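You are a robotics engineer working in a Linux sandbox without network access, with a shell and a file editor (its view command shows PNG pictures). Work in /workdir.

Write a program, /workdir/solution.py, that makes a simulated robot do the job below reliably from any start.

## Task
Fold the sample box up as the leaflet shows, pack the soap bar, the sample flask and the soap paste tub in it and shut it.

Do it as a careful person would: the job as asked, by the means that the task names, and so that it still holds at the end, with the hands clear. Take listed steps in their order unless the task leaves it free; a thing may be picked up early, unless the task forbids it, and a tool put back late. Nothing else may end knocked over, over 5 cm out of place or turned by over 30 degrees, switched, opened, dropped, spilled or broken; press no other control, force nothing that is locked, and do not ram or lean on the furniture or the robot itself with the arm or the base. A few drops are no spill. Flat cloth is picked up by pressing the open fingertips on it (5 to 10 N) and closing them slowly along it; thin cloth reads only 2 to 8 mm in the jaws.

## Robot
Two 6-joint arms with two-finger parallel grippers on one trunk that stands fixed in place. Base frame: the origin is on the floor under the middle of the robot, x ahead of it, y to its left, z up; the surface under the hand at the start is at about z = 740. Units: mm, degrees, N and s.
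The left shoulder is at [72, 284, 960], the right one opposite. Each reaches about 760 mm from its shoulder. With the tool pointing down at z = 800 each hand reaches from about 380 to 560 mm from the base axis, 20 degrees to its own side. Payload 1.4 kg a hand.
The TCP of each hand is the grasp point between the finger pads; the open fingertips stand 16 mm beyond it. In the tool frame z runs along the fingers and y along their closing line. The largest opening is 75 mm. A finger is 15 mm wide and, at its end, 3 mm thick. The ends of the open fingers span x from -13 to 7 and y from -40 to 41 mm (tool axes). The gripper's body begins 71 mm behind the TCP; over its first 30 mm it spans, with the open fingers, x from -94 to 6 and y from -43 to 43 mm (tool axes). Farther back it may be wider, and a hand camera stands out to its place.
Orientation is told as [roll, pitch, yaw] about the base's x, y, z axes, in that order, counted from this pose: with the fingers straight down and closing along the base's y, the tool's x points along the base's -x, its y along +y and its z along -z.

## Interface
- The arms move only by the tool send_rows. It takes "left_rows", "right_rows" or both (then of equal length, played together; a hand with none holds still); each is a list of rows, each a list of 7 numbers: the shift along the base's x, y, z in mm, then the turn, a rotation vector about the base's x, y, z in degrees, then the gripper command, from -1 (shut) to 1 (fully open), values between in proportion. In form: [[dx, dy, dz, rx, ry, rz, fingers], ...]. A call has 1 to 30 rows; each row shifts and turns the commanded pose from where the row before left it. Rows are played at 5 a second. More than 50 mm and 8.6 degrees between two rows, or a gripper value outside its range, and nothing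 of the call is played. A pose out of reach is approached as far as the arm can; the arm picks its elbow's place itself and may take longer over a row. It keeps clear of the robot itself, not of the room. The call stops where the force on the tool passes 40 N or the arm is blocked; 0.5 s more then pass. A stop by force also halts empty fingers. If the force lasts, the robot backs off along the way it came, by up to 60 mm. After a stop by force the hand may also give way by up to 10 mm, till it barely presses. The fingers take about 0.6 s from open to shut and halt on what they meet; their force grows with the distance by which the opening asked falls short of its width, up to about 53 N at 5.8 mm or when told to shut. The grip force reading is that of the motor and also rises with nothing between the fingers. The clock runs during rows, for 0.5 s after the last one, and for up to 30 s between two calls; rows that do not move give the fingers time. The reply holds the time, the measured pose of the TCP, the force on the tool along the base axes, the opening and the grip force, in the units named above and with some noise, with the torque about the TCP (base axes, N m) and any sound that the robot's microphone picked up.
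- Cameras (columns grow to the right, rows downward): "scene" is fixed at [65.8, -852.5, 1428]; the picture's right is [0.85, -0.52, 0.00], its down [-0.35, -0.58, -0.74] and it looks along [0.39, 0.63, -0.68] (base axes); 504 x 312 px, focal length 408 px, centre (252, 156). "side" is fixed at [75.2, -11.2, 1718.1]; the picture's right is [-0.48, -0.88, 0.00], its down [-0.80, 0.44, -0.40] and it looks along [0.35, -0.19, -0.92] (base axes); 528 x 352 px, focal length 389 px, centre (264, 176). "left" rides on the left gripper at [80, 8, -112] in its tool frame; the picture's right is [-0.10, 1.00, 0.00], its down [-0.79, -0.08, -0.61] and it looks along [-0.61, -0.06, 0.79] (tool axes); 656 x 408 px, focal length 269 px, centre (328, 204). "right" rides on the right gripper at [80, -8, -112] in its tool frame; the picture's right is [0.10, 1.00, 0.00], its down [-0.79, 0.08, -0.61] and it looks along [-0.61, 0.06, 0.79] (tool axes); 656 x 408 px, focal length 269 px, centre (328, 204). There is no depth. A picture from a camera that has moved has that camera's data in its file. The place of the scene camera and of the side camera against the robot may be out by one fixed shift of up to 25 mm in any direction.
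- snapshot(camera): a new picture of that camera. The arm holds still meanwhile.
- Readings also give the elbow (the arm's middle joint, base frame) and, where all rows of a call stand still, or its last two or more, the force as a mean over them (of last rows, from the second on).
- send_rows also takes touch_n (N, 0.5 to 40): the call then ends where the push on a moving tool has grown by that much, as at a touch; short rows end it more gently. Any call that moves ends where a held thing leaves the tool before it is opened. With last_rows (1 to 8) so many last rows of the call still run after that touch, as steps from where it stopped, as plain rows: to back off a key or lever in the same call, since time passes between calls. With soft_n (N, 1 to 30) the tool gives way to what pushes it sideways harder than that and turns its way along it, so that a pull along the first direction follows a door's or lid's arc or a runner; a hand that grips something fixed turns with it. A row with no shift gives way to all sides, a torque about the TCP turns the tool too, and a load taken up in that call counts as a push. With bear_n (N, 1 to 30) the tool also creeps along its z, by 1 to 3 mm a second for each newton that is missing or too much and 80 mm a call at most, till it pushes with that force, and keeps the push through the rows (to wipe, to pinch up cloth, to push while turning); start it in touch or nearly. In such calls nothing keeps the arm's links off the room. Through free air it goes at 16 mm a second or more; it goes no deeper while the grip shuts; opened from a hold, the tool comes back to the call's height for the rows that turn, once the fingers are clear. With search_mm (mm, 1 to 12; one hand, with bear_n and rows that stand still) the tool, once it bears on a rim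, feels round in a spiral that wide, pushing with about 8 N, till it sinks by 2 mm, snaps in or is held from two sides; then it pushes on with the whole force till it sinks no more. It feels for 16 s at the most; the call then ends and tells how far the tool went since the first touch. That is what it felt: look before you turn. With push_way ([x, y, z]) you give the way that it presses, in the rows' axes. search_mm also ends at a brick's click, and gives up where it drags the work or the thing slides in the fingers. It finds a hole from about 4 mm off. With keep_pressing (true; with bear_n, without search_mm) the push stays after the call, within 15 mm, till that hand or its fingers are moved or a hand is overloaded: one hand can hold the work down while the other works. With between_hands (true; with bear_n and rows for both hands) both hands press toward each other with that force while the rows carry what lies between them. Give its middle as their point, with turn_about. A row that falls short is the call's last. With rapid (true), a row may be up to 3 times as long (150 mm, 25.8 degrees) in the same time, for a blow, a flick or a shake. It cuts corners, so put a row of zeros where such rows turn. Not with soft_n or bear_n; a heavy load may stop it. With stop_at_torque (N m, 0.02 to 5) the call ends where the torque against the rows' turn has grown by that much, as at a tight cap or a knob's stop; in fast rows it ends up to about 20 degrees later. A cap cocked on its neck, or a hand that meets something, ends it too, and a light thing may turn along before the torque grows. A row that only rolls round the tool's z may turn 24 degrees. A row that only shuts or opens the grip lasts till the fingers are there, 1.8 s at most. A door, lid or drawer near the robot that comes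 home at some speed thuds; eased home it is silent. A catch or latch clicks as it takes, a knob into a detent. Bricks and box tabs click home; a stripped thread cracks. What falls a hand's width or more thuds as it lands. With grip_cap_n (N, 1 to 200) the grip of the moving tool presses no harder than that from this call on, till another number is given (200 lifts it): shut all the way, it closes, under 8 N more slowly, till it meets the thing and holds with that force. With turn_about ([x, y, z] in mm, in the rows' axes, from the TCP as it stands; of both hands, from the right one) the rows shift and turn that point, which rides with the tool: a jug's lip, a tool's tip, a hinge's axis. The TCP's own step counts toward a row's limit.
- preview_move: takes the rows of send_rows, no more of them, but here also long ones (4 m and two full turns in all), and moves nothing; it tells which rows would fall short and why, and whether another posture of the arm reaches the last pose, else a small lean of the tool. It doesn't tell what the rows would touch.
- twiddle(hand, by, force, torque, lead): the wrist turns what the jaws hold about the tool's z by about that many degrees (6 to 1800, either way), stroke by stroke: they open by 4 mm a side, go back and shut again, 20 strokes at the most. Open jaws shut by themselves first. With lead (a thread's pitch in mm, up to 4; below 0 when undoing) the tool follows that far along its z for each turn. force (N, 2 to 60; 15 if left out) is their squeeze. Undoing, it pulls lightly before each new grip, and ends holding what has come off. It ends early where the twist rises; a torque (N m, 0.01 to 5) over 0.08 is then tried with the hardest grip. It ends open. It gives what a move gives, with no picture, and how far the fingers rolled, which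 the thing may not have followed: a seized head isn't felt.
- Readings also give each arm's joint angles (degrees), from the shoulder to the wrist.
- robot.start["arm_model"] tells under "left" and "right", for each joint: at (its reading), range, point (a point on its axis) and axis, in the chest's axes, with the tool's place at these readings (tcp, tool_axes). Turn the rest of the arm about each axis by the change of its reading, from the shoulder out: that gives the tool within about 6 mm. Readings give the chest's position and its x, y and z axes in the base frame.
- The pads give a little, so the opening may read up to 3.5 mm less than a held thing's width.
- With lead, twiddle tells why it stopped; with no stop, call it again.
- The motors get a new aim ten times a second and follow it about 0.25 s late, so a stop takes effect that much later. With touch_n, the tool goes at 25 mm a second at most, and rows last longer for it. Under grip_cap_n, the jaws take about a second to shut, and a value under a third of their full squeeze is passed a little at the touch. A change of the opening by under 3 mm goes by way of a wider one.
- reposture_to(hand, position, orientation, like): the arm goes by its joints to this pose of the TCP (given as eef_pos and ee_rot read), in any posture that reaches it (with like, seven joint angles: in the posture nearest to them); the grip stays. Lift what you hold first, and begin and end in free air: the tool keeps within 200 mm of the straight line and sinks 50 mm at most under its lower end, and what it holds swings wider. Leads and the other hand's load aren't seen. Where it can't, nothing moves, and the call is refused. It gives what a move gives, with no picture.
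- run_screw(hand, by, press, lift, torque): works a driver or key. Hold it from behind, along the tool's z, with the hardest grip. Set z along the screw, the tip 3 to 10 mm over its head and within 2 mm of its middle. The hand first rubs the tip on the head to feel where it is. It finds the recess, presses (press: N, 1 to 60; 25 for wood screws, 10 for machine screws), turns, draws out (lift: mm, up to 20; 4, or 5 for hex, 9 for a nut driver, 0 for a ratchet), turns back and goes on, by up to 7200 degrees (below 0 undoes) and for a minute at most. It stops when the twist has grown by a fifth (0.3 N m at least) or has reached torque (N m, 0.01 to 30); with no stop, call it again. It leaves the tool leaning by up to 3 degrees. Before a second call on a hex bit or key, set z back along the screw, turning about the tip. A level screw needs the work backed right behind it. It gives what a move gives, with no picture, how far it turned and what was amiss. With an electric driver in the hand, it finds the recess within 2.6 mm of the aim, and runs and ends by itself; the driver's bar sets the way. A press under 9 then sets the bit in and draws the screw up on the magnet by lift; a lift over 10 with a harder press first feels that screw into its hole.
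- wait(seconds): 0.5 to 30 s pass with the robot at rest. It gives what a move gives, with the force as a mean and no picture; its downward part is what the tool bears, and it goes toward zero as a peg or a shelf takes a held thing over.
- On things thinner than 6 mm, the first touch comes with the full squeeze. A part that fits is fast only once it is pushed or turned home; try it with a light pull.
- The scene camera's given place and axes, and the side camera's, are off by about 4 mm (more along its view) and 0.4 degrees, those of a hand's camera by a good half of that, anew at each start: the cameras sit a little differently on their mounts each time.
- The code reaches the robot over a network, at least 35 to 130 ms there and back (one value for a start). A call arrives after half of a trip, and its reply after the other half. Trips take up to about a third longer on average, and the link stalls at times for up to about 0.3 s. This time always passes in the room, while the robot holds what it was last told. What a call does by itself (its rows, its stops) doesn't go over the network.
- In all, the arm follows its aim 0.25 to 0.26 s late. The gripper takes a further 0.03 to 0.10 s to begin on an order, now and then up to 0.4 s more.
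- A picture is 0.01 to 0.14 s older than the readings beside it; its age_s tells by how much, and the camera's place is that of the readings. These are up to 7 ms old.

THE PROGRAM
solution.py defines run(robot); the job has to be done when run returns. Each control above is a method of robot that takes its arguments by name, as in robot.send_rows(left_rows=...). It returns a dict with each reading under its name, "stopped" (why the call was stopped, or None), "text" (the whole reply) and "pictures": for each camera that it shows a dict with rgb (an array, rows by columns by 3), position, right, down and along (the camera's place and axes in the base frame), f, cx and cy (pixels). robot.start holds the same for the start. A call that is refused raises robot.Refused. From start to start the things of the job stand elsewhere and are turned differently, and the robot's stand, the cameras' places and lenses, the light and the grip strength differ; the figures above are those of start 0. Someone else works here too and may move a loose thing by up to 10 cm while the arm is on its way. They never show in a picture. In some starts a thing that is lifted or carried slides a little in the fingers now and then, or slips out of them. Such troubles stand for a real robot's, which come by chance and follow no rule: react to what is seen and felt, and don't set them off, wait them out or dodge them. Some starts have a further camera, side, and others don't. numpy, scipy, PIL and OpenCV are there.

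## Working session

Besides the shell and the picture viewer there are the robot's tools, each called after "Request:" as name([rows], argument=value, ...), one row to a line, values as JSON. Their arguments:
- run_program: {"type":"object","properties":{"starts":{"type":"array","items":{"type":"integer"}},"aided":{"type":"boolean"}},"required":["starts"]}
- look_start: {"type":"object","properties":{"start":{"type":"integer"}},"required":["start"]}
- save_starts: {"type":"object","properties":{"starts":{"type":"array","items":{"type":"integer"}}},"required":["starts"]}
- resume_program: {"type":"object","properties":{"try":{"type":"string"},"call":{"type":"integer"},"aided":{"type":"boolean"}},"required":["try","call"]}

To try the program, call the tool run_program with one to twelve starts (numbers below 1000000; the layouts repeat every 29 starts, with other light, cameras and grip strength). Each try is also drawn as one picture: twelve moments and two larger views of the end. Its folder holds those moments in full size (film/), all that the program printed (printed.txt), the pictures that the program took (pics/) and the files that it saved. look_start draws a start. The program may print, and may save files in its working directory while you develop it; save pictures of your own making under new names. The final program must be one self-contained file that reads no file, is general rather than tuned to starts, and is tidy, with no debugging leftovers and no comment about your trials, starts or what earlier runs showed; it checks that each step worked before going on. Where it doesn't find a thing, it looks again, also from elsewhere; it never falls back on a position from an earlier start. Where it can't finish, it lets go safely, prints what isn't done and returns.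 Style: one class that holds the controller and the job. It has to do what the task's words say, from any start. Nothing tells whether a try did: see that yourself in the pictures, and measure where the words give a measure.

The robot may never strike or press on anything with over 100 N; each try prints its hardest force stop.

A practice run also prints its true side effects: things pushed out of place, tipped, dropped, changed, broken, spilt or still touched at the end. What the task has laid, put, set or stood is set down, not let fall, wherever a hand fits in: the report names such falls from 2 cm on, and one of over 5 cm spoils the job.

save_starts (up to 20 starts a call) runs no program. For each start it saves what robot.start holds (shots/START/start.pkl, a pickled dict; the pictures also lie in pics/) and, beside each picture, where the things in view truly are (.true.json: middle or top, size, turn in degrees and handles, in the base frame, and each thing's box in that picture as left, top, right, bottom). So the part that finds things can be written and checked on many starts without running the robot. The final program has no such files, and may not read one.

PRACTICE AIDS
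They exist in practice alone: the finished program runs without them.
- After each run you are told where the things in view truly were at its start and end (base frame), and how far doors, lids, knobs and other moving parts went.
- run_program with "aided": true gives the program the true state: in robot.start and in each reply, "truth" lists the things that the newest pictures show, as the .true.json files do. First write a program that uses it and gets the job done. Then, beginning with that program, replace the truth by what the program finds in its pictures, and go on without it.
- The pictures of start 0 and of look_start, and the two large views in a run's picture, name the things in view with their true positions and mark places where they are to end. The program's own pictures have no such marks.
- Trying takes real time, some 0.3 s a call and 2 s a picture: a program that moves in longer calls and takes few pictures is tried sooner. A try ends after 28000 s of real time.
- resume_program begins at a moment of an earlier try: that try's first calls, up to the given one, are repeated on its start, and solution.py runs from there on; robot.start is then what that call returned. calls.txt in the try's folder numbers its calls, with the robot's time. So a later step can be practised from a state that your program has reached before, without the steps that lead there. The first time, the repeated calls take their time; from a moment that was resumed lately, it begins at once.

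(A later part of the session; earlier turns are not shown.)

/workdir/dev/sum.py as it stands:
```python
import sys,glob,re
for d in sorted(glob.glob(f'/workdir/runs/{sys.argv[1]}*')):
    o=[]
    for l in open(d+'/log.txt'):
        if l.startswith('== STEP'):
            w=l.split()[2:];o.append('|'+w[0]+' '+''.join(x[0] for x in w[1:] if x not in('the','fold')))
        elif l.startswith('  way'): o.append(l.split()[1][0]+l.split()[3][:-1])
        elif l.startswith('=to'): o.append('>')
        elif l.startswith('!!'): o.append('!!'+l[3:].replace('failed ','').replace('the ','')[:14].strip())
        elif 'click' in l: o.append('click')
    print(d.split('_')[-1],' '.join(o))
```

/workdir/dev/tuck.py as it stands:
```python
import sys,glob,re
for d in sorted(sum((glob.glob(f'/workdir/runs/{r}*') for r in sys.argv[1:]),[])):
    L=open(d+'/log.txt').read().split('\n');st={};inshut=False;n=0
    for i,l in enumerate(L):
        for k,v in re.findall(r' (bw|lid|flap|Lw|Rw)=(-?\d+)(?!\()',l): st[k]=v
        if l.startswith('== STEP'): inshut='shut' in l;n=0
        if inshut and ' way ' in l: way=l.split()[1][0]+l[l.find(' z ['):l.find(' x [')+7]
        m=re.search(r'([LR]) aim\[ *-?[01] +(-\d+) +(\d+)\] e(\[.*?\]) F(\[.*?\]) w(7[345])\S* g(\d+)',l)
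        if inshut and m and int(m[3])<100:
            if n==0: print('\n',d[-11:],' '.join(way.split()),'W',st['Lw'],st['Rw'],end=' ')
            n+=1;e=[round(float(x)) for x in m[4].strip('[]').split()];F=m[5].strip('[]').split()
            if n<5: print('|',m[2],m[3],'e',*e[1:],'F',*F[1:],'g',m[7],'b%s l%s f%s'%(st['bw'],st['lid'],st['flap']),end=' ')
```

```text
truly, at the end (base frame, mm): sample box middle [372.0, 151.0, 741.0], turned -155.0 degrees; soap bar middle [337.0, 150.0, 754.0], turned 24.0 degrees; sample box inside top [372.0, 149.0, 743.0], turned -155.0 degrees; sample flask middle [391.0, 110.0, 753.0], turned 28.0 degrees; soap paste tub middle [399.0, 185.0, 753.0], turned 40.0 degrees; sample box wall top middle [338.0, 222.0, 791.0], turned to 83.6 degrees (shut 90.0, open 0.0); sample box front wall middle [337.0, 225.0, 766.0], turned to 89.4 degrees (shut 90.0, open 0.0); sample box inner wall middle [340.0, 218.0, 767.0], turned to 95.6 degrees (shut 90.0, open 0.0); sample box lid flap middle [342.0, 214.0, 767.0], turned to 85.9 degrees (shut 90.0, open 0.0); sample box right front ear middle [282.0, 195.0, 766.0], turned to 89.6 degrees (shut 90.0, open 0.0); sample box left front ear middle [395.0, 248.0, 766.0], turned to 89.6 degrees (shut 90.0, open 0.0); sample box lid middle [375.0, 144.0, 789.0], turned to 93.9 degrees (shut 90.0, open 0.0); box folding leaflet middle [555.0, 352.0, 873.0], turned -45.0 degrees; sample box right lid wing middle [295.0, 110.0, 770.0], turned to 91.2 degrees (shut 90.0, open 0.0); sample box right side middle [289.0, 111.0, 766.0], turned to 89.5 degrees (shut 90.0, open 0.0); sample box left lid wing middle [451.0, 184.0, 770.0], turned to 92.7 degrees (shut 90.0, open 0.0)
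truly, parts that move: sample box back wall turns from 90 (shut) to 0 (open) degrees: -0 at the start, -1.7 to 90.5 on the way, 87.5 at the end; sample box right back ear turns from 90 (shut) to 0 (open) degrees: 0 at the start, -7.6 to 149.7 on the way, 89.6 at the end; sample box lid turns from 90 (shut) to 0 (open) degrees: 0 at the start, -1 to 93.9 on the way, 93.9 at the end; sample box right lid wing turns from 90 (shut) to 0 (open) degrees: 0 at the start, 0 to 155.6 on the way, 91.2 at the end; sample box right side turns from 90 (shut) to 0 (open) degrees: 0 at the start, 0 to 139.7 on the way, 89.5 at the end; sample box left front ear turns from 90 (shut) to 0 (open) degrees: -0 at the start, -6.7 to 150.3 on the way, 89.6 at the end; sample box left side turns from 90 (shut) to 0 (open) degrees: 0 at the start, 0 to 139.2 on the way, 89.5 at the end; sample box left back ear turns from 90 (shut) to 0 (open) degrees: 0 at the start, -6.8 to 151.4 on the way, 89.5 at the end
The box is folded, packed and shut.

start 54: the program ran to its end; ended at 3524 s after 1428 calls; force stops 0; side effects: none; picture: runs/095_start54/film.png
truly, at the start (base frame, mm): sample box middle [343.0, 123.0, 741.0], turned 61.0 degrees; soap bar middle [539.0, -21.0, 751.0], turned 101.0 degrees; sample box inside top [341.0, 124.0, 743.0], turned 61.0 degrees; sample flask middle [592.0, -128.0, 750.0], turned 33.0 degrees; soap paste tub middle [706.0, 205.0, 750.0], turned -121.0 degrees; sample box right back ear middle [306.0, 276.0, 741.0], turned to 0.0 degrees (shut 90.0, open 0.0); sample box right side middle [398.0, 225.0, 741.0], turned to 0.0 degrees (shut 90.0, open 0.0); sample box back wall middle [250.0, 174.0, 741.0], turned to -0.0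 degrees (shut 90.0, open 0.0); sample box right lid wing middle [209.0, 317.0, 741.0], turned to 0.0 degrees (shut 90.0, open 0.0); sample box lid middle [161.0, 222.0, 741.0], turned to -0.0 degrees (shut 90.0, open 0.0); box folding leaflet middle [509.0, 385.0, 873.0], turned -45.0 degrees; sample box left side middle [287.0, 21.0, 741.0], turned to 0.0 degrees (shut 90.0, open 0.0); sample box right front ear middle [493.0, 173.0, 741.0], turned to -0.0 degrees (shut 90.0, open 0.0); sample box left front ear middle [382.0, -30.0, 741.0], turned to -0.0 degrees (shut 90.0, open 0.0); sample box front wall middle [436.0, 72.0, 741.0], turned to -0.0 degrees (shut 90.0, open 0.0); sample box left back ear middle [194.0, 72.0, 741.0], turned to 0.0 degrees (shut 90.0, open 0.0)
truly, at the end (base frame, mm): sample box middle [349.0, 174.0, 741.0], turned -178.0 degrees; soap bar middle [376.0, 192.0, 754.0], turned -176.0 degrees; sample box inside top [349.0, 173.0, 743.0], turned -178.0 degrees; sample flask middle [350.0, 119.0, 753.0], turned 3.0 degrees; soap paste tub middle [304.0, 192.0, 753.0], turned 97.0 degrees; sample box lid flap middle [351.0, 121.0, 926.0], turned to 79.1 degrees (shut 90.0, open 0.0); box folding leaflet middle [438.0, 407.0, 873.0], turned -45.0 degrees; sample box wall top middle [346.0, 253.0, 791.0], turned to 83.5 degrees (shut 90.0, open 0.0); sample box right front ear middle [284.0, 250.0, 766.0], turned to 89.6 degrees (shut 90.0, open 0.0); sample box front wall middle [346.0, 256.0, 766.0], turned to 89.4 degrees (shut 90.0, open 0.0); sample box inner wall middle [346.0, 249.0, 767.0], turned to 95.6 degrees (shut 90.0, open 0.0); sample box right lid wing middle [265.0, 97.0, 852.0], turned to 89.4 degrees (shut 90.0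, open 0.0); sample box left front ear middle [408.0, 255.0, 766.0], turned to 89.6 degrees (shut 90.0, open 0.0); sample box lid middle [353.0, 81.0, 853.0], turned to 54.5 degrees (shut 90.0, open 0.0); sample box right side middle [258.0, 171.0, 766.0], turned to 89.3 degrees (shut 90.0, open 0.0); sample box left lid wing middle [439.0, 104.0, 852.0], turned to 91.8 degrees (shut 90.0, open 0.0)
truly, parts that move: sample box right back ear turns from 90 (shut) to 0 (open) degrees: 0 at the start, -5.5 to 148.2 on the way, 88.2 at the end; sample box right side turns from 90 (shut) to 0 (open) degrees: 0 at the start, 0 to 138.2 on the way, 89.3 at the end; sample box back wall turns from 90 (shut) to 0 (open) degrees: -0 at the start, -2.6 to 90.5 on the way, 50.3 at the end; sample box right lid wing turns from 90 (shut) to 0 (open) degrees: 0 at the start, 0 to 156.3 on the way, 89.4 at the end; sample box lid turns from 90 (shut) to 0 (open) degrees: -0 at the start, -1.5 to 91.1 on the way, 54.5 at the end; sample box left side turns from 90 (shut) to 0 (open) degrees: 0 at the start, 0 to 138.4 on the way, 89.6 at the end; sample box right front ear turns from 90 (shut) to 0 (open) degrees: -0 at the start, -5.3 to 149 on the way, 89.6 at the end; sample box left front ear turns from 90 (shut) to 0 (open) degrees: -0 at the start, -5.5 to 150.9 on the way, 89.6 at the end
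Could not crease the inner wall: the card slipped out of the fingers
Could not crease the inner wall: the card slipped out of the fingers
Could not fold the left lid wing up: the card slipped out of the fingers

start 58: the program ran to its end; ended at 3654 s after 1443 calls; force stops 0; side effects: none; picture: runs/095_start58/film.png
truly, at the start (base frame, mm): sample box middle [324.0, -168.0, 741.0], turned -4.0 degrees; soap bar middle [595.0, -374.0, 751.0], turned 70.0 degrees; sample box inside top [324.0, -166.0, 743.0], turned -4.0 degrees; sample flask middle [267.0, -493.0, 750.0], turned -70.0 degrees; soap paste tub middle [512.0, -540.0, 750.0], turned 143.0 degrees; sample box left back ear middle [215.0, -55.0, 741.0], turned to 0.0 degrees (shut 90.0, open 0.0); sample box inner wall middle [314.0, -329.0, 741.0], turned to 0.0 degrees (shut 90.0, open 0.0); sample box wall top middle [316.0, -302.0, 741.0], turned to -0.0 degrees (shut 90.0, open 0.0); sample box back wall middle [331.0, -62.0, 741.0], turned to -0.0 degrees (shut 90.0, open 0.0); sample box front wall middle [317.0, -274.0, 741.0], turned to -0.0 degrees (shut 90.0, open 0.0); sample box left lid wing middle [232.0, 49.0, 741.0], turned to 0.0 degrees (shut 90.0, open 0.0); sample box lid middle [338.0, 39.0, 741.0], turned to 0.0 degrees (shut 90.0, open 0.0); sample box left front ear middle [202.0, -267.0, 741.0], turned to -0.0 degrees (shut 90.0, open 0.0); sample box left side middle [208.0, -160.0, 741.0], turned to 0.0 degrees (shut 90.0, open 0.0); sample box right front ear middle [433.0, -282.0, 741.0], turned to -0.0 degrees (shut 90.0, open 0.0); sample box right back ear middle [447.0, -70.0, 741.0], turned to 0.0 degrees (shut 90.0, open 0.0)
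truly, at the end (base frame, mm): sample box middle [340.0, 97.0, 741.0], turned -161.0 degrees; soap bar middle [310.0, 89.0, 754.0], turned 16.0 degrees; sample box inside top [341.0, 95.0, 743.0], turned -161.0 degrees; sample flask middle [356.0, 41.0, 753.0], turned 16.0 degrees; soap paste tub middle [373.0, 111.0, 753.0], turned 159.0 degrees; sample box wall top middle [315.0, 171.0, 791.0], turned to 81.4 degrees (shut 90.0, open 0.0); sample box front wall middle [314.0, 174.0, 766.0], turned to 89.5 degrees (shut 90.0, open 0.0); sample box inner wall middle [316.0, 168.0, 767.0], turned to 97.7 degrees (shut 90.0, open 0.0); sample box lid flap middle [390.0, -51.0, 918.0], turned to 81.2 degrees (shut 90.0, open 0.0); sample box right front ear middle [256.0, 151.0, 767.0], turned to 89.6 degrees (shut 90.0, open 0.0); sample box right lid wing middle [302.0, -57.0, 846.0], turned to 93.3 degrees (shut 90.0, open 0.0); sample box lid middle [388.0, -45.0, 837.0], turned to 43.9 degrees (shut 90.0, open 0.0); sample box left side middle [427.0, 126.0, 766.0], turned to 89.0 degrees (shut 90.0, open 0.0); sample box right side middle [253.0, 67.0, 766.0], turned to 88.9 degrees (shut 90.0, open 0.0)
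truly, parts that move: sample box left back ear turns from 90 (shut) to 0 (open) degrees: 0 at the start, -5.5 to 150.8 on the way, 89.4 at the end; sample box inner wall turns from 90 (shut) to 0 (open) degrees: 0 at the start, -0.1 to 137.6 on the way, 97.7 at the end; sample box wall top turns from 90 (shut) to 0 (open) degrees: -0 at the start, -1.7 to 85.9 on the way, 81.4 at the end; sample box back wall turns from 90 (shut) to 0 (open) degrees: -0 at the start, -3.1 to 90.5 on the way, 27.4 at the end; sample box front wall turns from 90 (shut) to 0 (open) degrees: -0 at the start, -0.5 to 93.5 on the way, 89.5 at the end; sample box left lid wing turns from 90 (shut) to 0 (open) degrees: 0 at the start, 0 to 163.6 on the way, 94.3 at the end; sample box lid turns from 90 (shut) to 0 (open) degrees: 0 at the start, -2.5 to 82.2 on the way, 43.9 at the end; sample box left front ear turns from 90 (shut) to 0 (open) degrees: -0 at the start, -5.3 to 150.3 on the way, 89.6 at the end
Could not fold the right side up: the card slipped out of the fingers
Could not fold the right side up: the card slipped out of the fingers
Could not crease the inner wall: the card slipped out of the fingers
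Could not roll the front wall over: the inner wall did not come down
Could not roll the front wall over: the inner wall did not come down
Could not fold the right front ear in: no arm can get at it
Could not fold the left lid wing up: the card slipped out of the fingers

start 62: the program ran to its end; ended at 2245 s after 895 calls; force stops 0; side effects: none; picture: runs/095_start62/film.png
truly, at the start (base frame, mm): sample box middle [429.0, -103.0, 741.0], turned -19.0 degrees; soap bar middle [389.0, -431.0, 751.0], turned -106.0 degrees; sample box inside top [429.0, -102.0, 743.0], turned -19.0 degrees; sample flask middle [642.0, -351.0, 750.0], turned -21.0 degrees; soap paste tub middle [586.0, -465.0, 750.0], turned 20.0 degrees; sample box left side middle [319.0, -67.0, 741.0], turned to 0.0 degrees (shut 90.0, open 0.0); sample box left back ear middle [352.0, 34.0, 741.0], turned to 0.0 degrees (shut 90.0, open 0.0); sample box inner wall middle [377.0, -257.0, 741.0], turned to 0.0 degrees (shut 90.0, open 0.0); sample box left front ear middle [285.0, -168.0, 741.0], turned to -0.0 degrees (shut 90.0, open 0.0); sample box wall top middle [386.0, -231.0, 741.0], turned to -0.0 degrees (shut 90.0, open 0.0); sample box back wall middle [462.0, -3.0, 741.0], turned to -0.0 degrees (shut 90.0, open 0.0); sample box left lid wing middle [395.0, 130.0, 741.0], turned to 0.0 degrees (shut 90.0, open 0.0); sample box front wall middle [395.0, -204.0, 741.0], turned to -0.0 degrees (shut 90.0, open 0.0); sample box lid middle [495.0, 93.0, 741.0], turned to 0.0 degrees (shut 90.0, open 0.0); sample box right front ear middle [505.0, -242.0, 741.0], turned to -0.0 degrees (shut 90.0, open 0.0); sample box right side middle [539.0, -140.0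, 741.0], turned to 0.0 degrees (shut 90.0, open 0.0)
truly, at the end (base frame, mm): sample box middle [425.0, -2.0, 741.0], turned 1.0 degrees; soap bar middle [392.0, -26.0, 754.0], turned -179.0 degrees; sample box inside top [425.0, -1.0, 743.0], turned 1.0 degrees; sample flask middle [427.0, 37.0, 753.0], turned 1.0 degrees; soap paste tub middle [461.0, -27.0, 753.0], turned 20.0 degrees; sample box wall top middle [427.0, -81.0, 791.0], turned to 82.7 degrees (shut 90.0, open 0.0); sample box left front ear middle [364.0, -82.0, 766.0], turned to 89.6 degrees (shut 90.0, open 0.0); sample box left back ear middle [359.0, 75.0, 766.0], turned to 89.4 degrees (shut 90.0, open 0.0); sample box back wall middle [424.0, 80.0, 766.0], turned to 87.5 degrees (shut 90.0, open 0.0); sample box front wall middle [427.0, -84.0, 766.0], turned to 89.5 degrees (shut 90.0, open 0.0); sample box inner wall middle [427.0, -77.0, 767.0], turned to 96.4 degrees (shut 90.0, open 0.0); sample box lid flap middle [427.0, -72.0, 768.0], turned to 86.5 degrees (shut 90.0, open 0.0); sample box right back ear middle [488.0, 78.0, 766.0], turned to 89.4 degrees (shut 90.0, open 0.0); sample box right front ear middle [489.0, -79.0, 766.0], turned to 89.6 degrees (shut 90.0, open 0.0)
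truly, parts that move: sample box left side turns from 90 (shut) to 0 (open) degrees: 0 at the start, 0 to 139.3 on the way, 89.4 at the end; sample box left back ear turns from 90 (shut) to 0 (open) degrees: 0 at the start, -6.9 to 150.5 on the way, 89.4 at the end; sample box inner wall turns from 90 (shut) to 0 (open) degrees: 0 at the start, 0 to 125.5 on the way, 96.4 at the end; sample box left front ear turns from 90 (shut) to 0 (open) degrees: -0 at the start, -6.7 to 150.4 on the way, 89.6 at the end; sample box wall top turns from 90 (shut) to 0 (open) degrees: -0 at the start, -1 to 84.7 on the way, 82.7 at the end; sample box back wall turns from 90 (shut) to 0 (open) degrees: -0 at the start, -4.6 to 90.5 on the way, 87.5 at the end; sample box left lid wing turns from 90 (shut) to 0 (open) degrees: 0 at the start, 0 to 163 on the way, 95.9 at the end; sample box front wall turns from 90 (shut) to 0 (open) degrees: -0 at the start, -0.5 to 90.6 on the way, 89.5 at the end
Could not fold the right side up: the card slipped out of the fingers
The box is folded, packed and shut.

start 42: the program ran to its end; ended at 3590 s after 1278 calls; force stops 0; side effects: none; picture: runs/095_start42/film.png
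truly, at the start (base frame, mm): sample box middle [371.0, 13.0, 741.0], turned 48.0 degrees; soap bar middle [613.0, -54.0, 751.0], turned -13.0 degrees; sample box inside top [369.0, 14.0, 743.0], turned 48.0 degrees; sample flask middle [569.0, -234.0, 750.0], turned -67.0 degrees; soap paste tub middle [706.0, -205.0, 750.0], turned -72.0 degrees; sample box back wall middle [291.0, 83.0, 741.0], turned to -0.0 degrees (shut 90.0, open 0.0); sample box right back ear middle [369.0, 170.0, 741.0], turned to 0.0 degrees (shut 90.0, open 0.0); sample box lid middle [216.0, 151.0, 741.0], turned to 0.0 degrees (shut 90.0, open 0.0); sample box right lid wing middle [284.0, 232.0, 741.0], turned to 0.0 degrees (shut 90.0, open 0.0); sample box right side middle [448.0, 100.0, 741.0], turned to 0.0 degrees (shut 90.0, open 0.0); sample box left back ear middle [215.0, -4.0, 741.0], turned to 0.0 degrees (shut 90.0, open 0.0); sample box left front ear middle [374.0, -145.0, 741.0], turned to -0.0 degrees (shut 90.0, open 0.0); sample box left side middle [293.0, -74.0, 741.0], turned to 0.0 degrees (shut 90.0, open 0.0); sample box left lid wing middle [143.0, 74.0, 741.0], turned to 0.0 degrees (shut 90.0, open 0.0); sample box lid flap middle [144.0, 215.0, 741.0], turned to 0.0 degrees (shut 90.0, open 0.0); sample box front wall middle [450.0, -58.0, 741.0], turned to -0.0 degrees (shut 90.0, open 0.0)
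truly, at the end (base frame, mm): sample box middle [331.0, -103.0, 741.0], turned 5.0 degrees; soap bar middle [298.0, -117.0, 754.0], turned -172.0 degrees; sample box inside top [331.0, -101.0, 743.0], turned 5.0 degrees; sample flask middle [328.0, -54.0, 753.0], turned 5.0 degrees; soap paste tub middle [381.0, -117.0, 753.0], turned -42.0 degrees; sample box wall top middle [337.0, -181.0, 791.0], turned to 86.0 degrees (shut 90.0, open 0.0); sample box left front ear middle [275.0, -186.0, 767.0], turned to 89.6 degrees (shut 90.0, open 0.0); sample box front wall middle [337.0, -185.0, 766.0], turned to 89.4 degrees (shut 90.0, open 0.0); sample box inner wall middle [337.0, -177.0, 767.0], turned to 93.1 degrees (shut 90.0, open 0.0); sample box right front ear middle [399.0, -176.0, 767.0], turned to 89.6 degrees (shut 90.0, open 0.0); sample box lid flap middle [322.0, 15.0, 925.0], turned to 79.7 degrees (shut 90.0, open 0.0); box folding leaflet middle [551.0, 281.0, 873.0], turned -43.0 degrees; sample box left side middle [239.0, -110.0, 766.0], turned to 89.0 degrees (shut 90.0, open 0.0); sample box lid middle [321.0, 27.0, 843.0], turned to 53.1 degrees (shut 90.0, open 0.0); sample box left lid wing middle [236.0, 2.0, 848.0], turned to 91.9 degrees (shut 90.0, open 0.0); sample box right side middle [422.0, -96.0, 766.0], turned to 89.0 degrees (shut 90.0, open 0.0)
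truly, parts that move: sample box back wall turns from 90 (shut) to 0 (open) degrees: -0 at the start, -3.3 to 90.5 on the way, 31.4 at the end; sample box right back ear turns from 90 (shut) to 0 (open) degrees: 0 at the start, -6.5 to 147.8 on the way, 88.1 at the end; sample box lid turns from 90 (shut) to 0 (open) degrees: 0 at the start, -1.6 to 91.3 on the way, 53.1 at the end; sample box right lid wing turns from 90 (shut) to 0 (open) degrees: 0 at the start, 0 to 161 on the way, 89.3 at the end; sample box right side turns from 90 (shut) to 0 (open) degrees: 0 at the start, 0 to 138.9 on the way, 89 at the end; sample box left back ear turns from 90 (shut) to 0 (open) degrees: 0 at the start, -7.5 to 150 on the way, 89.4 at the end; sample box left front ear turns from 90 (shut) to 0 (open) degrees: -0 at the start, -7.2 to 150.9 on the way, 89.6 at the end; sample box left side turns from 90 (shut) to 0 (open) degrees: 0 at the start, 0 to 139.6 on the way, 89 at the end
Could not fold the right back ear in: the arm was stopped on its way
Could not fold the right back ear in: the arm was stopped on its way
Could not fold the left lid wing up: the card slipped out of the fingers
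Could not fold the back wall up: no arm can get at it
Could not fold the back wall up: the box is not where it was
Could not fold the back wall up: the box is not where it was
Could not fold the back wall up: the box is not where it was

start 45: the program ran to its end; ended at 2271 s after 916 calls; force stops 1, the hardest at 40 N; side effects: none; picture: runs/095_start45/film.png
truly, at the start (base frame, mm): sample box middle [363.0, 38.0, 741.0], turned 52.0 degrees; soap bar middle [631.0, 43.0, 751.0], turned -143.0 degrees; sample box inside top [362.0, 39.0, 743.0], turned 52.0 degrees; sample flask middle [640.0, -194.0, 750.0], turned 45.0 degrees; soap paste tub middle [600.0, -81.0, 750.0], turned -143.0 degrees; sample box right back ear middle [350.0, 195.0, 741.0], turned to 0.0 degrees (shut 90.0, open 0.0); sample box left front ear middle [378.0, -119.0, 741.0], turned to -0.0 degrees (shut 90.0, open 0.0); sample box right side middle [434.0, 131.0, 741.0], turned to 0.0 degrees (shut 90.0, open 0.0); sample box back wall middle [279.0, 103.0, 741.0], turned to -0.0 degrees (shut 90.0, open 0.0); sample box right lid wing middle [261.0, 251.0, 741.0], turned to 0.0 degrees (shut 90.0, open 0.0); box folding leaflet middle [490.0, 349.0, 873.0], turned -45.0 degrees; sample box left side middle [293.0, -54.0, 741.0], turned to 0.0 degrees (shut 90.0, open 0.0); sample box lid middle [199.0, 165.0, 741.0], turned to 0.0 degrees (shut 90.0, open 0.0); sample box right front ear middle [519.0, 65.0, 741.0], turned to -0.0 degrees (shut 90.0, open 0.0); sample box wall top middle [470.0, -43.0, 741.0], turned to -0.0 degrees (shut 90.0, open 0.0); sample box front wall middle [448.0, -26.0, 741.0], turned to -0.0 degrees (shut 90.0, open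 0.0)
truly, at the end (base frame, mm): sample box middle [410.0, -106.0, 741.0], turned 22.0 degrees; soap bar middle [386.0, -135.0, 754.0], turned -158.0 degrees; sample box inside top [409.0, -105.0, 743.0], turned 22.0 degrees; sample flask middle [373.0, -76.0, 753.0], turned 22.0 degrees; soap paste tub middle [452.0, -110.0, 753.0], turned -134.0 degrees; box folding leaflet middle [492.0, 352.0, 873.0], turned -45.0 degrees; sample box left front ear middle [381.0, -202.0, 766.0], turned to 89.6 degrees (shut 90.0, open 0.0); sample box wall top middle [439.0, -179.0, 791.0], turned to 84.9 degrees (shut 90.0, open 0.0); sample box left side middle [325.0, -140.0, 766.0], turned to 89.7 degrees (shut 90.0, open 0.0); sample box left lid wing middle [328.0, -134.0, 768.0], turned to 93.4 degrees (shut 90.0, open 0.0); sample box front wall middle [440.0, -182.0, 766.0], turned to 89.4 degrees (shut 90.0, open 0.0); sample box inner wall middle [438.0, -176.0, 767.0], turned to 94.2 degrees (shut 90.0, open 0.0); sample box lid flap middle [436.0, -172.0, 764.0], turned to 84.9 degrees (shut 90.0, open 0.0); sample box lid middle [407.0, -100.0, 787.0], turned to 94.8 degrees (shut 90.0, open 0.0); sample box left back ear middle [321.0, -57.0, 766.0], turned to 89.4 degrees (shut 90.0, open 0.0); sample box right front ear middle [497.0, -156.0, 766.0], turned to 89.6 degrees (shut 90.0, open 0.0)
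truly, parts that move: sample box right back ear turns from 90 (shut) to 0 (open) degrees: 0 at the start, -6.8 to 148.5 on the way, 89.6 at the end; sample box left front ear turns from 90 (shut) to 0 (open) degrees: -0 at the start, -7.1 to 151.7 on the way, 89.6 at the end; sample box right side turns from 90 (shut) to 0 (open) degrees: 0 at the start, 0 to 139.2 on the way, 89.7 at the end; sample box back wall turns from 90 (shut) to 0 (open) degrees: -0 at the start, -1.4 to 90.5 on the way, 87.6 at the end; sample box right lid wing turns from 90 (shut) to 0 (open) degrees: 0 at the start, 0 to 152.7 on the way, 88.1 at the end; sample box left side turns from 90 (shut) to 0 (open) degrees: 0 at the start, 0 to 139.6 on the way, 89.7 at the end; sample box lid turns from 90 (shut) to 0 (open) degrees: 0 at the start, -0.2 to 94.9 on the way, 94.8 at the end; sample box right front ear turns from 90 (shut) to 0 (open) degrees: -0 at the start, -6.7 to 150.5 on the way, 89.6 at the end
Could not pack the sample flask: it is not where it was
The box is folded, packed and shut.

start 50: the program ran to its end; ended at 2383 s after 968 calls; force stops 1, the hardest at 40 N; side effects: none; picture: runs/095_start50/film.png
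truly, at the start (base frame, mm): sample box middle [404.0, 36.0, 741.0], turned 54.0 degrees; soap bar middle [557.0, -149.0, 751.0], turned -91.0 degrees; sample box inside top [403.0, 37.0, 743.0], turned 54.0 degrees; sample flask middle [682.0, -195.0, 750.0], turned -146.0 degrees; soap paste tub middle [607.0, -47.0, 750.0], turned 99.0 degrees; sample box left back ear middle [251.0, 5.0, 741.0], turned to 0.0 degrees (shut 90.0, open 0.0); sample box back wall middle [319.0, 99.0, 741.0], turned to -0.0 degrees (shut 90.0, open 0.0); sample box left lid wing middle [172.0, 75.0, 741.0], turned to 0.0 degrees (shut 90.0, open 0.0); sample box lid middle [238.0, 159.0, 741.0], turned to -0.0 degrees (shut 90.0, open 0.0); sample box left side middle [336.0, -58.0, 741.0], turned to -0.0 degrees (shut 90.0, open 0.0); sample box right back ear middle [388.0, 192.0, 741.0], turned to 0.0 degrees (shut 90.0, open 0.0); sample box lid flap middle [160.0, 216.0, 741.0], turned to 0.0 degrees (shut 90.0, open 0.0); sample box right lid wing middle [298.0, 246.0, 741.0], turned to 0.0 degrees (shut 90.0, open 0.0); sample box right side middle [473.0, 129.0, 741.0], turned to 0.0 degrees (shut 90.0, open 0.0); sample box left front ear middle [422.0, -121.0, 741.0], turned to -0.0 degrees (shut 90.0, open 0.0); sample box front wall middle [490.0, -27.0, 741.0], turned to -0.0 degrees (shut 90.0, open 0.0)
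truly, at the end (base frame, mm): sample box middle [399.0, 180.0, 741.0], turned -173.0 degrees; soap bar middle [359.0, 191.0, 754.0], turned -173.0 degrees; sample box inside top [399.0, 178.0, 743.0], turned -173.0 degrees; sample flask middle [400.0, 135.0, 753.0], turned -172.0 degrees; soap paste tub middle [432.0, 207.0, 753.0], turned 168.0 degrees; sample box wall top middle [389.0, 258.0, 791.0], turned to 87.8 degrees (shut 90.0, open 0.0); sample box right front ear middle [327.0, 250.0, 766.0], turned to 89.6 degrees (shut 90.0, open 0.0); sample box front wall middle [389.0, 261.0, 766.0], turned to 89.4 degrees (shut 90.0, open 0.0); sample box inner wall middle [389.0, 254.0, 767.0], turned to 91.3 degrees (shut 90.0, open 0.0); sample box lid flap middle [390.0, 250.0, 766.0], turned to 85.6 degrees (shut 90.0, open 0.0); sample box right lid wing middle [313.0, 165.0, 769.0], turned to 90.7 degrees (shut 90.0, open 0.0); sample box right side middle [308.0, 169.0, 766.0], turned to 89.5 degrees (shut 90.0, open 0.0); sample box lid middle [399.0, 173.0, 788.0], turned to 94.1 degrees (shut 90.0, open 0.0); sample box left front ear middle [451.0, 266.0, 766.0], turned to 89.6 degrees (shut 90.0, open 0.0); sample box right back ear middle [345.0, 94.0, 766.0], turned to 89.5 degrees (shut 90.0, open 0.0); box folding leaflet middle [579.0, 323.0, 873.0], turned -44.0 degrees
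truly, parts that move: sample box left back ear turns from 90 (shut) to 0 (open) degrees: 0 at the start, -8 to 150 on the way, 89.4 at the end; sample box back wall turns from 90 (shut) to 0 (open) degrees: -0 at the start, -1 to 90.5 on the way, 87.5 at the end; sample box left lid wing turns from 90 (shut) to 0 (open) degrees: 0 at the start, 0 to 161.4 on the way, 94.5 at the end; sample box lid turns from 90 (shut) to 0 (open) degrees: -0 at the start, -5.1 to 94.1 on the way, 94.1 at the end; sample box left side turns from 90 (shut) to 0 (open) degrees: -0 at the start, -0 to 139.9 on the way, 89.5 at the end; sample box right back ear turns from 90 (shut) to 0 (open) degrees: 0 at the start, -6.8 to 149.6 on the way, 89.5 at the end; sample box lid flap turns from 90 (shut) to 0 (open) degrees: 0 at the start, 0 to 112.7 on the way, 85.6 at the end; sample box right lid wing turns from 90 (shut) to 0 (open) degrees: 0 at the start, 0 to 155.1 on the way, 90.7 at the end
The box is folded, packed and shut.
```

```bash
cd /workdir; python3 dev/sum.py 095; python3 dev/tuck.py 095
```

```text
start31 |1 rsu l1.4 |2 lsu > l1.6 |3 lfei > r3.4 l0.7 |4 lfei |5 lfei > r3.2 l0.0 |6 rfei > l3.4 r2.4 |7 rfei |8 rfei > l3.2 r2.0 |9 lbei > !!vision obs 24s l0.1 > l3.8 r1.0 |10 lbei l-0.0 > l2.3 r2.1 |11 rbei > r2.5 l1.9 |12 rbei |13 ciw > l3.0 !!card slipped o |14 ciw l2.7 |15 rfwo > l5.1 r2.7 !!inner wall did |16 rfwo l5.4 r4.2 !!inner wall did |17 rfwo l5.5 r2.7 !!inner wall did |18 rfwo l4.6 r3.9 !!inner wall did |19 rfwo > l5.0 r3.8 !!inner wall did
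start32 |1 lsu l2.9 !!card slipped o |2 lsu l3.1 |3 rsu l2.8 |4 lfei !!leeway right 2 !!leeway right 2 |5 lfei |6 rfei > r2.0 l0.0 |7 rfei |8 lbei |9 rbei |10 ciw > r0.8 l2.8 r3.7 > l2.4 !!card slipped o |11 ciw l2.5 |12 rfwo l1.3 r0.6 click |13 llwu > r2.2 |14 llwi r2.4 |15 rlwu > r1.5 |16 rlwi r1.9 |17 lfi r0.4 |18 bwu > > l3.8 r2.0 |19 psf l0.7 |20 psb r2.4 |21 psb r1.1 |22 pspt r1.2 |23 sl r0.5 l0.0
start38 |1 rsu l0.6 |2 lsu l2.6 |3 lfei |4 rfei |5 rfei |6 lbei |7 lbei |8 lbei > r0.9 l0.2 |9 rbei |10 ciw l6.7 l4.8 !!it is not wher |11 ciw r3.2 |12 rfwo > l3.1 r1.6 click |13 llwu > r2.5 |14 llwi r2.0 |15 rlwu > r0.6 |16 rlwi r0.9 |17 lfi > r1.3 |18 bwu > l3.9 r1.9 |19 psf l2.2 |20 psb r1.8 |21 psb r1.0 |22 pspt r4.4 |23 pspt r0.4 |24 sl r1.2 l0.0 !!vision obs 10s
start41 |1 rsu l1.3 |2 lsu > l1.0 |3 lfei > r3.0 l0.4 |4 lfei > r2.3 l0.1 |5 rfei |6 rfei |7 rfei > l2.4 r2.0 |8 lbei l0.8 > r2.6 l0.8 |9 lbei |10 rbei |11 rbei > l3.8 r2.2 |12 ciw > l2.6 !!card slipped o |13 ciw l2.7 |14 rfwo l0.1 > l3.9 r1.8 click |15 llwu > l3.7 !!card slipped o |16 llwu > l1.3 !!card slipped o |17 llwu l2.0 |18 llwi l1.8 |19 rlwu l0.9 > r5.0 |20 rlwi l1.4 > > r3.6 |21 lfi l2.9 > l2.0 |22 bwu > l4.7 r3.4 |23 psf l1.6 |24 psb l1.5 |25 pspt l2.5 |26 sl r1.4 l0.1 |27 sl r1.5 l0.3 !!lid did not co !!vision obs 7s
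start42 |1 rsu l0.9 |2 lsu > l1.2 |3 lfei |4 rfei |5 rfei |6 lbei |7 lbei |8 lbei |9 rbei |10 rbei > > r3.0 l0.8 !!arm was stoppe |11 rbei !!arm was stoppe |12 rbei > l3.2 r1.6 |13 ciw > r1.7 |14 rfwo > r3.8 l2.8 click |15 llwu > l1.8 !!card slipped o |16 llwu l2.4 |17 llwi > l1.8 |18 rlwu l1.1 |19 rlwi l1.2 |20 lfi > l2.2 |21 bwu > l4.8 r1.0 |22 psf r0.1 |23 psb r2.1 |24 psb r-0.2 |25 pspt r3.2 |26 sl > l2.8 r0.0 |27 psb |28 pspt |29 pspt |30 pspt |31 sl l2.9 r0.0 !!vision obs 108 |32 bwu !!no arm can get !!vision obs 106 |33 bwu > !!box is not whe !!vision obs 89s |34 bwu > !!box is not whe !!vision obs 89s |35 bwu > !!box is not whe !!vision obs 100
start43 |1 lsu l2.0 |2 rsu l2.1 |3 lfei |4 rfei |5 rfei |6 lbei |7 lbei > r1.8 l0.5 |8 rbei |9 rbei > r2.2 l0.5 |10 ciw > > r1.6 |11 rfwo r1.5 > l3.5 r1.9 click |12 llwu > r2.3 |13 llwi r2.2 |14 rlwu > r1.0 |15 rlwi r1.5 |16 lfi > r3.3 |17 bwu > l3.6 r2.1 |18 psf l5.6 |19 psf l1.3 |20 psb r2.8 |21 pspt r2.4 |22 sl r1.7 l0.0 !!vision obs 8s
start45 |1 rsu l0.1 |2 lsu > l0.9 |3 lfei |4 rfei |5 rfei |6 lbei |7 lbei |8 rbei |9 rbei |10 ciw > l2.3 |11 rfwo > r3.0 l1.3 click |12 llwu > l1.5 |13 llwi > l1.4 |14 rlwu l1.8 |15 rlwi l1.1 |16 lfi > l1.4 |17 bwu > r4.2 l3.5 |18 psf r1.9 !!it is not wher |19 psb r3.1 |20 pspt r1.4 |21 psf r1.6 |22 psf r0.2 |23 sl l1.8 r0.0
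start50 |1 rsu l1.0 |2 lsu > l1.4 |3 lfei |4 rfei |5 rfei > r3.6 l0.1 |6 lbei |7 lbei |8 rbei |9 rbei |10 ciw > r4.4 |11 rfwo l3.0 > l5.5 r2.0 click |12 llwu > > r1.2 |13 llwi r1.3 |14 rlwu > r2.6 |15 rlwi r1.0 |16 lfi > r2.4 |17 bwu > > l3.2 r1.5 |18 psf r2.2 |19 psb r1.6 |20 pspt l1.3 |21 sl r1.3 l0.1
start54 |1 rsu l0.5 |2 lsu l1.1 |3 lfei |4 rfei |5 rfei > > > l4.4 r3.6 |6 lbei r0.9 > r3.4 l0.4 |7 lbei |8 rbei |9 rbei > l4.0 r2.1 |10 ciw r2.4 !!card slipped o |11 ciw > r1.8 !!card slipped o |12 ciw r1.3 |13 rfwo l2.8 > l6.5 r2.8 click |14 llwu > r0.6 !!card slipped o |15 llwu r0.3 |16 llwi r0.9 |17 rlwu > r1.4 |18 rlwi r1.8 |19 lfi > r2.2 |20 bwu > l3.6 r1.1 |21 psf r0.5 |22 psb l2.5 |23 pspt l3.4 |24 pspt l1.2 |25 pspt |26 pspt |27 sl r1.1 l0.1 |28 sl r0.9 l0.3 |29 sl r0.8 l0.3 !!vision obs 14s |30 sl r0.7 l0.0 !!vision obs 7s |31 sl r0.7 l-0.3 !!vision obs 9s
start56 |1 lsu l0.4 |2 rsu l0.6 |3 lfei |4 lfei |5 lfei > l3.2 r2.2 |6 rfei !!arm was stoppe |7 rfei |8 lbei |9 lbei > r2.2 l0.3 |10 rbei > l1.3 r0.8 |11 rbei > l3.6 r2.3 |12 ciw > l3.2 !!card slipped o |13 ciw l3.5 !!card slipped o |14 ciw l3.0 |15 rfwo > l3.2 r1.1 click |16 llwu > l1.7 !!card slipped o |17 llwu l1.9 |18 llwi l1.5 |19 rlwu > r3.7 !!card slipped o |20 rlwu > l-0.0 |21 rlwi l0.4 |22 lfi l1.1 |23 bwu > l4.5 r3.8 |24 psf l1.2 !!vision obs 5s |25 psb l2.4 !!it is not wher !!vision obs 6s |26 pspt l1.9 !!vision obs 5s |27 psb l2.3 !!vision obs 6s |28 psb l2.1 !!vision obs 5s |29 sl r3.5 l0.0 !!vision obs 117 |30 psf !!vision obs 99s |31 pspt !!vision obs 104 |32 pspt !!vision obs 59s |33 rbei > !!box is not whe !!vision obs 59s |34 psb !!no arm can get !!vision obs 82s
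start58 |1 rsu r2.6 !!card slipped o |2 rsu r2.6 !!card slipped o |3 rsu r2.4 |4 lsu > l2.5 |5 lfei |6 rfei |7 lbei |8 rbei |9 ciw > l2.5 !!card slipped o |10 ciw > l2.0 |11 rfwo > l5.0 r2.7 !!inner wall did |12 rfwo > l4.6 r4.1 !!inner wall did !!vision obs 8s |13 rfei !!no arm can get |14 rfwo > l4.2 r3.4 click |15 llwu r2.8 !!card slipped o |16 llwu r2.7 |17 llwi r2.8 |18 llwu > r1.7 |19 llwi r1.6 |20 rlwu > > r2.7 |21 rlwi > r3.0 |22 lfi r1.9 |23 bwu > > r1.4 l0.6 |24 psf r0.6 |25 psb r4.2 |26 psb r0.5 |27 pspt r1.8 |28 sl > r4.0 l0.7 !!vision obs 11s |29 sl r4.1 l1.1 !!vision obs 15s |30 sl r4.0 l0.0 !!vision obs 11s |31 sl r3.8 l0.4 !!vision obs 8s |32 pspt !!vision obs 7s |33 sl r3.9 l0.3
start62 |1 rsu r1.4 !!card slipped o |2 rsu r1.4 |3 lsu > r2.1 |4 lfei |5 lfei |6 rfei |7 lbei |8 rbei > l2.1 r1.0 |9 rbei |10 ciw > r1.6 |11 rfwo > r3.5 l1.2 click |12 llwu > l2.0 |13 llwi > l1.9 |14 rlwu l2.8 |15 rlwi l2.7 |16 lfi l0.6 |17 bwu > l3.4 r1.5 |18 psf r0.8 |19 psb r0.3 |20 pspt r0.3 |21 sl > l3.1 r0.0

 095_start32 l z [ 0. 0. -1.] x [ 1. W 97 9 | -39 92 e -1 2 F -1 2 g 0 b86 l70 f60 | -21 77 e 9 3 F -8 4 g 3 b85 l74 f116 | -22 68 e 8 0 F -5 4 g 2 b86 l78 f115 | -23 61 e 7 1 F -5 4 g 2 b86 l81 f113 
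 095_start38 l z [ 0. 0. -1.] x [ 1. W 100 94 | -41 92 e 1 -1 F -4 1 g 0 b87 l70 f61 | -24 77 e 9 2 F -9 2 g 4 b85 l75 f114 | -25 69 e 8 -1 F -2 1 g 3 b86 l78 f112 | -26 63 e 7 -2 F -3 1 g 3 b86 l82 f112 
 095_start41 l z [-0.2 0. -1. ] x [ 1. W 9 96 | -37 92 e -4 3 F -1 1 g 0 b86 l70 f61 | -21 78 e 5 4 F -4 4 g 2 b85 l73 f110 | -22 68 e 6 1 F -3 3 g 2 b86 l78 f113 | -23 61 e 7 2 F -3 4 g 2 b86 l81 f113 
 095_start42 r z [ 0. 0. -1.] x [-1. W 94 10 | -37 91 e -2 -2 F -4 1 g 0 b85 l73 f61 | -21 77 e 7 3 F -11 2 g 3 b85 l75 f113 | -22 68 e 6 0 F -1 1 g 4 b86 l78 f111 | -23 61 e 7 0 F -2 1 g 3 b86 l81 f111 
 095_start42 r z [ 0. 0. -1.] x [-1. W 92 92 | -37 89 e -1 -2 F -4 -1 g 0 b28 l39 f79 | -23 77 e 31 3 F -4 0 g 0 b24 l32 f79 | -37 89 e 2 -2 F -3 0 g 0 b29 l38 f79 | -23 77 e 22 1 F -4 0 g 0 b24 l34 f79 
 095_start43 l z [ 0. 0. -1.] x [ 1. W 95 93 | -41 92 e -1 -2 F -4 1 g 0 b88 l71 f60 | -23 77 e 10 1 F -10 2 g 4 b85 l75 f114 | -25 70 e 10 0 F -2 1 g 2 b86 l78 f112 | -26 63 e 9 -1 F -3 1 g 2 b86 l81 f112 
 095_start45 r z [ 0. 0. -1.] x [-1. W 95 88 | -38 92 e -1 -2 F -1 1 g 0 b85 l72 f61 | -21 77 e 7 1 F -8 4 g 3 b85 l75 f113 | -22 70 e 7 0 F -5 4 g 3 b86 l78 f111 | -23 63 e 6 -1 F -6 4 g 3 b86 l82 f111 
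 095_start50 l z [-0.2 0. -1. ] x [ 1. W 96 93 | -39 93 e -3 -1 F -2 1 g 0 b87 l71 f6 | -22 78 e 5 2 F -8 3 g 3 b85 l75 f113 | -23 70 e 4 0 F -4 2 g 2 b86 l78 f111 | -24 64 e 4 0 F -4 2 g 3 b86 l82 f111 
 095_start54 l z [-0.2 0. -1. ] x [ 1. W 97 93 | -39 92 e -2 0 F -4 0 g 0 b88 l69 f62 | -22 78 e 8 2 F -9 2 g 3 b85 l74 f114 | -24 70 e 11 3 F -2 2 g 2 b85 l75 f117 | -25 63 e 14 4 F 0 2 g 2 b85 l76 f120 
 095_start54 l z [-0.2 0. -1. ] x [ 1. W 92 92 | -34 88 e -2 -1 F -3 0 g 0 b85 l73 f78 | -23 78 e 8 0 F -4 3 g 1 b85 l73 f115 | -24 72 e 10 -1 F -1 2 g 1 b85 l75 f117 | -25 65 e 8 0 F 0 2 g 1 b86 l78 f117 
 095_start54 l z [-0.2 0. -1. ] x [ 1. W 92 91 | -34 88 e -2 -2 F -2 0 g 0 b85 l73 f79 | -23 78 e 5 0 F -4 3 g 1 b85 l75 f112 | -25 72 e 7 0 F 0 2 g 1 b86 l76 f114 | -26 66 e 6 0 F -1 2 g 1 b86 l79 f114 
 095_start54 l z [-0.2 0. -1. ] x [ 1. W 7 90 | -33 88 e -2 -2 F -3 0 g 0 b85 l73 f8 | -22 78 e 5 -1 F -3 3 g 2 b85 l75 f111 | -24 73 e 4 -2 F 0 1 g 1 b86 l78 f111 | -25 66 e 4 -2 F 0 1 g 1 b86 l80 f112 
 095_start54 l z [-0.2 0. -1. ] x [ 1. W 7 90 | -33 88 e -5 -2 F -4 1 g 1 b85 l73 f83 | -23 78 e 4 -2 F -3 2 g 2 b86 l76 f111 | -24 74 e 4 -1 F 0 1 g 1 b86 l77 f112 | -25 68 e 4 -1 F 1 1 g 1 b86 l80 f112 
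 095_start56 l z [ 0. 0. -1.] x [ 1. W 101 99 | -41 90 e 1 -3 F -1 -1 g 0 b14 l74 f60 | -26 77 e 27 -2 F 0 2 g 0 b14 l74 f60 | -41 90 e 3 -2 F -1 -3 g 0 b14 l74 f60 | -26 77 e 19 -3 F -2 2 g 0 b14 l74 f60 
 095_start58 l z [ 0.2 0. -1. ] x [ 1. W 98 10 | -38 93 e -3 1 F -6 0 g 0 b85 l71 f61 | -21 78 e 11 6 F -11 3 g 2 b85 l72 f116 | -22 66 e 11 3 F 0 3 g 2 b86 l76 f116 | -23 59 e 10 3 F 0 1 g 3 b86 l79 f116 
 095_start58 l z [ 0.2 0. -1. ] x [ 1. W 96 12 | -36 89 e -2 1 F -6 1 g 0 b85 l71 f7 | -24 78 e 10 4 F -8 2 g 2 b85 l73 f116 | -25 68 e 10 2 F 2 2 g 2 b85 l75 f116 | -26 61 e 10 2 F 2 2 g 1 b86 l78 f116 
 095_start58 l z [ 0. 0. -1.] x [ 1. W 96 12 | -42 93 e -1 0 F -5 0 g 1 b85 l70 f75 | -23 77 e 35 11 F -6 1 g 0 b79 l55 f111 | -42 93 e 25 9 F -3 2 g 4 b71 l48 f89 | -25 48 e 53 44 F 2 11 g 0 b42 l74 f90 
 095_start58 l z [ 0.2 0. -1. ] x [ 1. W 10 13 | -42 96 e 2 -1 F -4 1 g 0 b85 l70 f4 | -21 78 e 14 6 F -11 4 g 3 b85 l74 f118 | -23 66 e 15 2 F -1 3 g 3 b85 l75 f121 | -24 59 e 14 4 F -1 2 g 2 b86 l78 f121 
 095_start58 l z [ 0.2 0. -1. ] x [ 1. W 8 13 | -41 95 e 0 -1 F -5 1 g 0 b85 l70 f5 | -21 78 e 33 7 F -5 1 g 1 b80 l59 f121 | -41 95 e 27 6 F -2 2 g 3 b81 l47 f110 | -22 50 e 24 41 F -2 17 g 1 b73 l58 f117 
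 095_start62 r z [ 0. 0. -1.] x [-1. W 97 10 | -40 91 e 0 0 F -5 2 g 0 b87 l69 f61 | -23 77 e 12 5 F -9 1 g 2 b85 l73 f116 | -25 66 e 10 0 F -1 2 g 3 b86 l79 f112 | -26 60 e 10 -1 F -1 2 g 3 b86 l82 f112 
```

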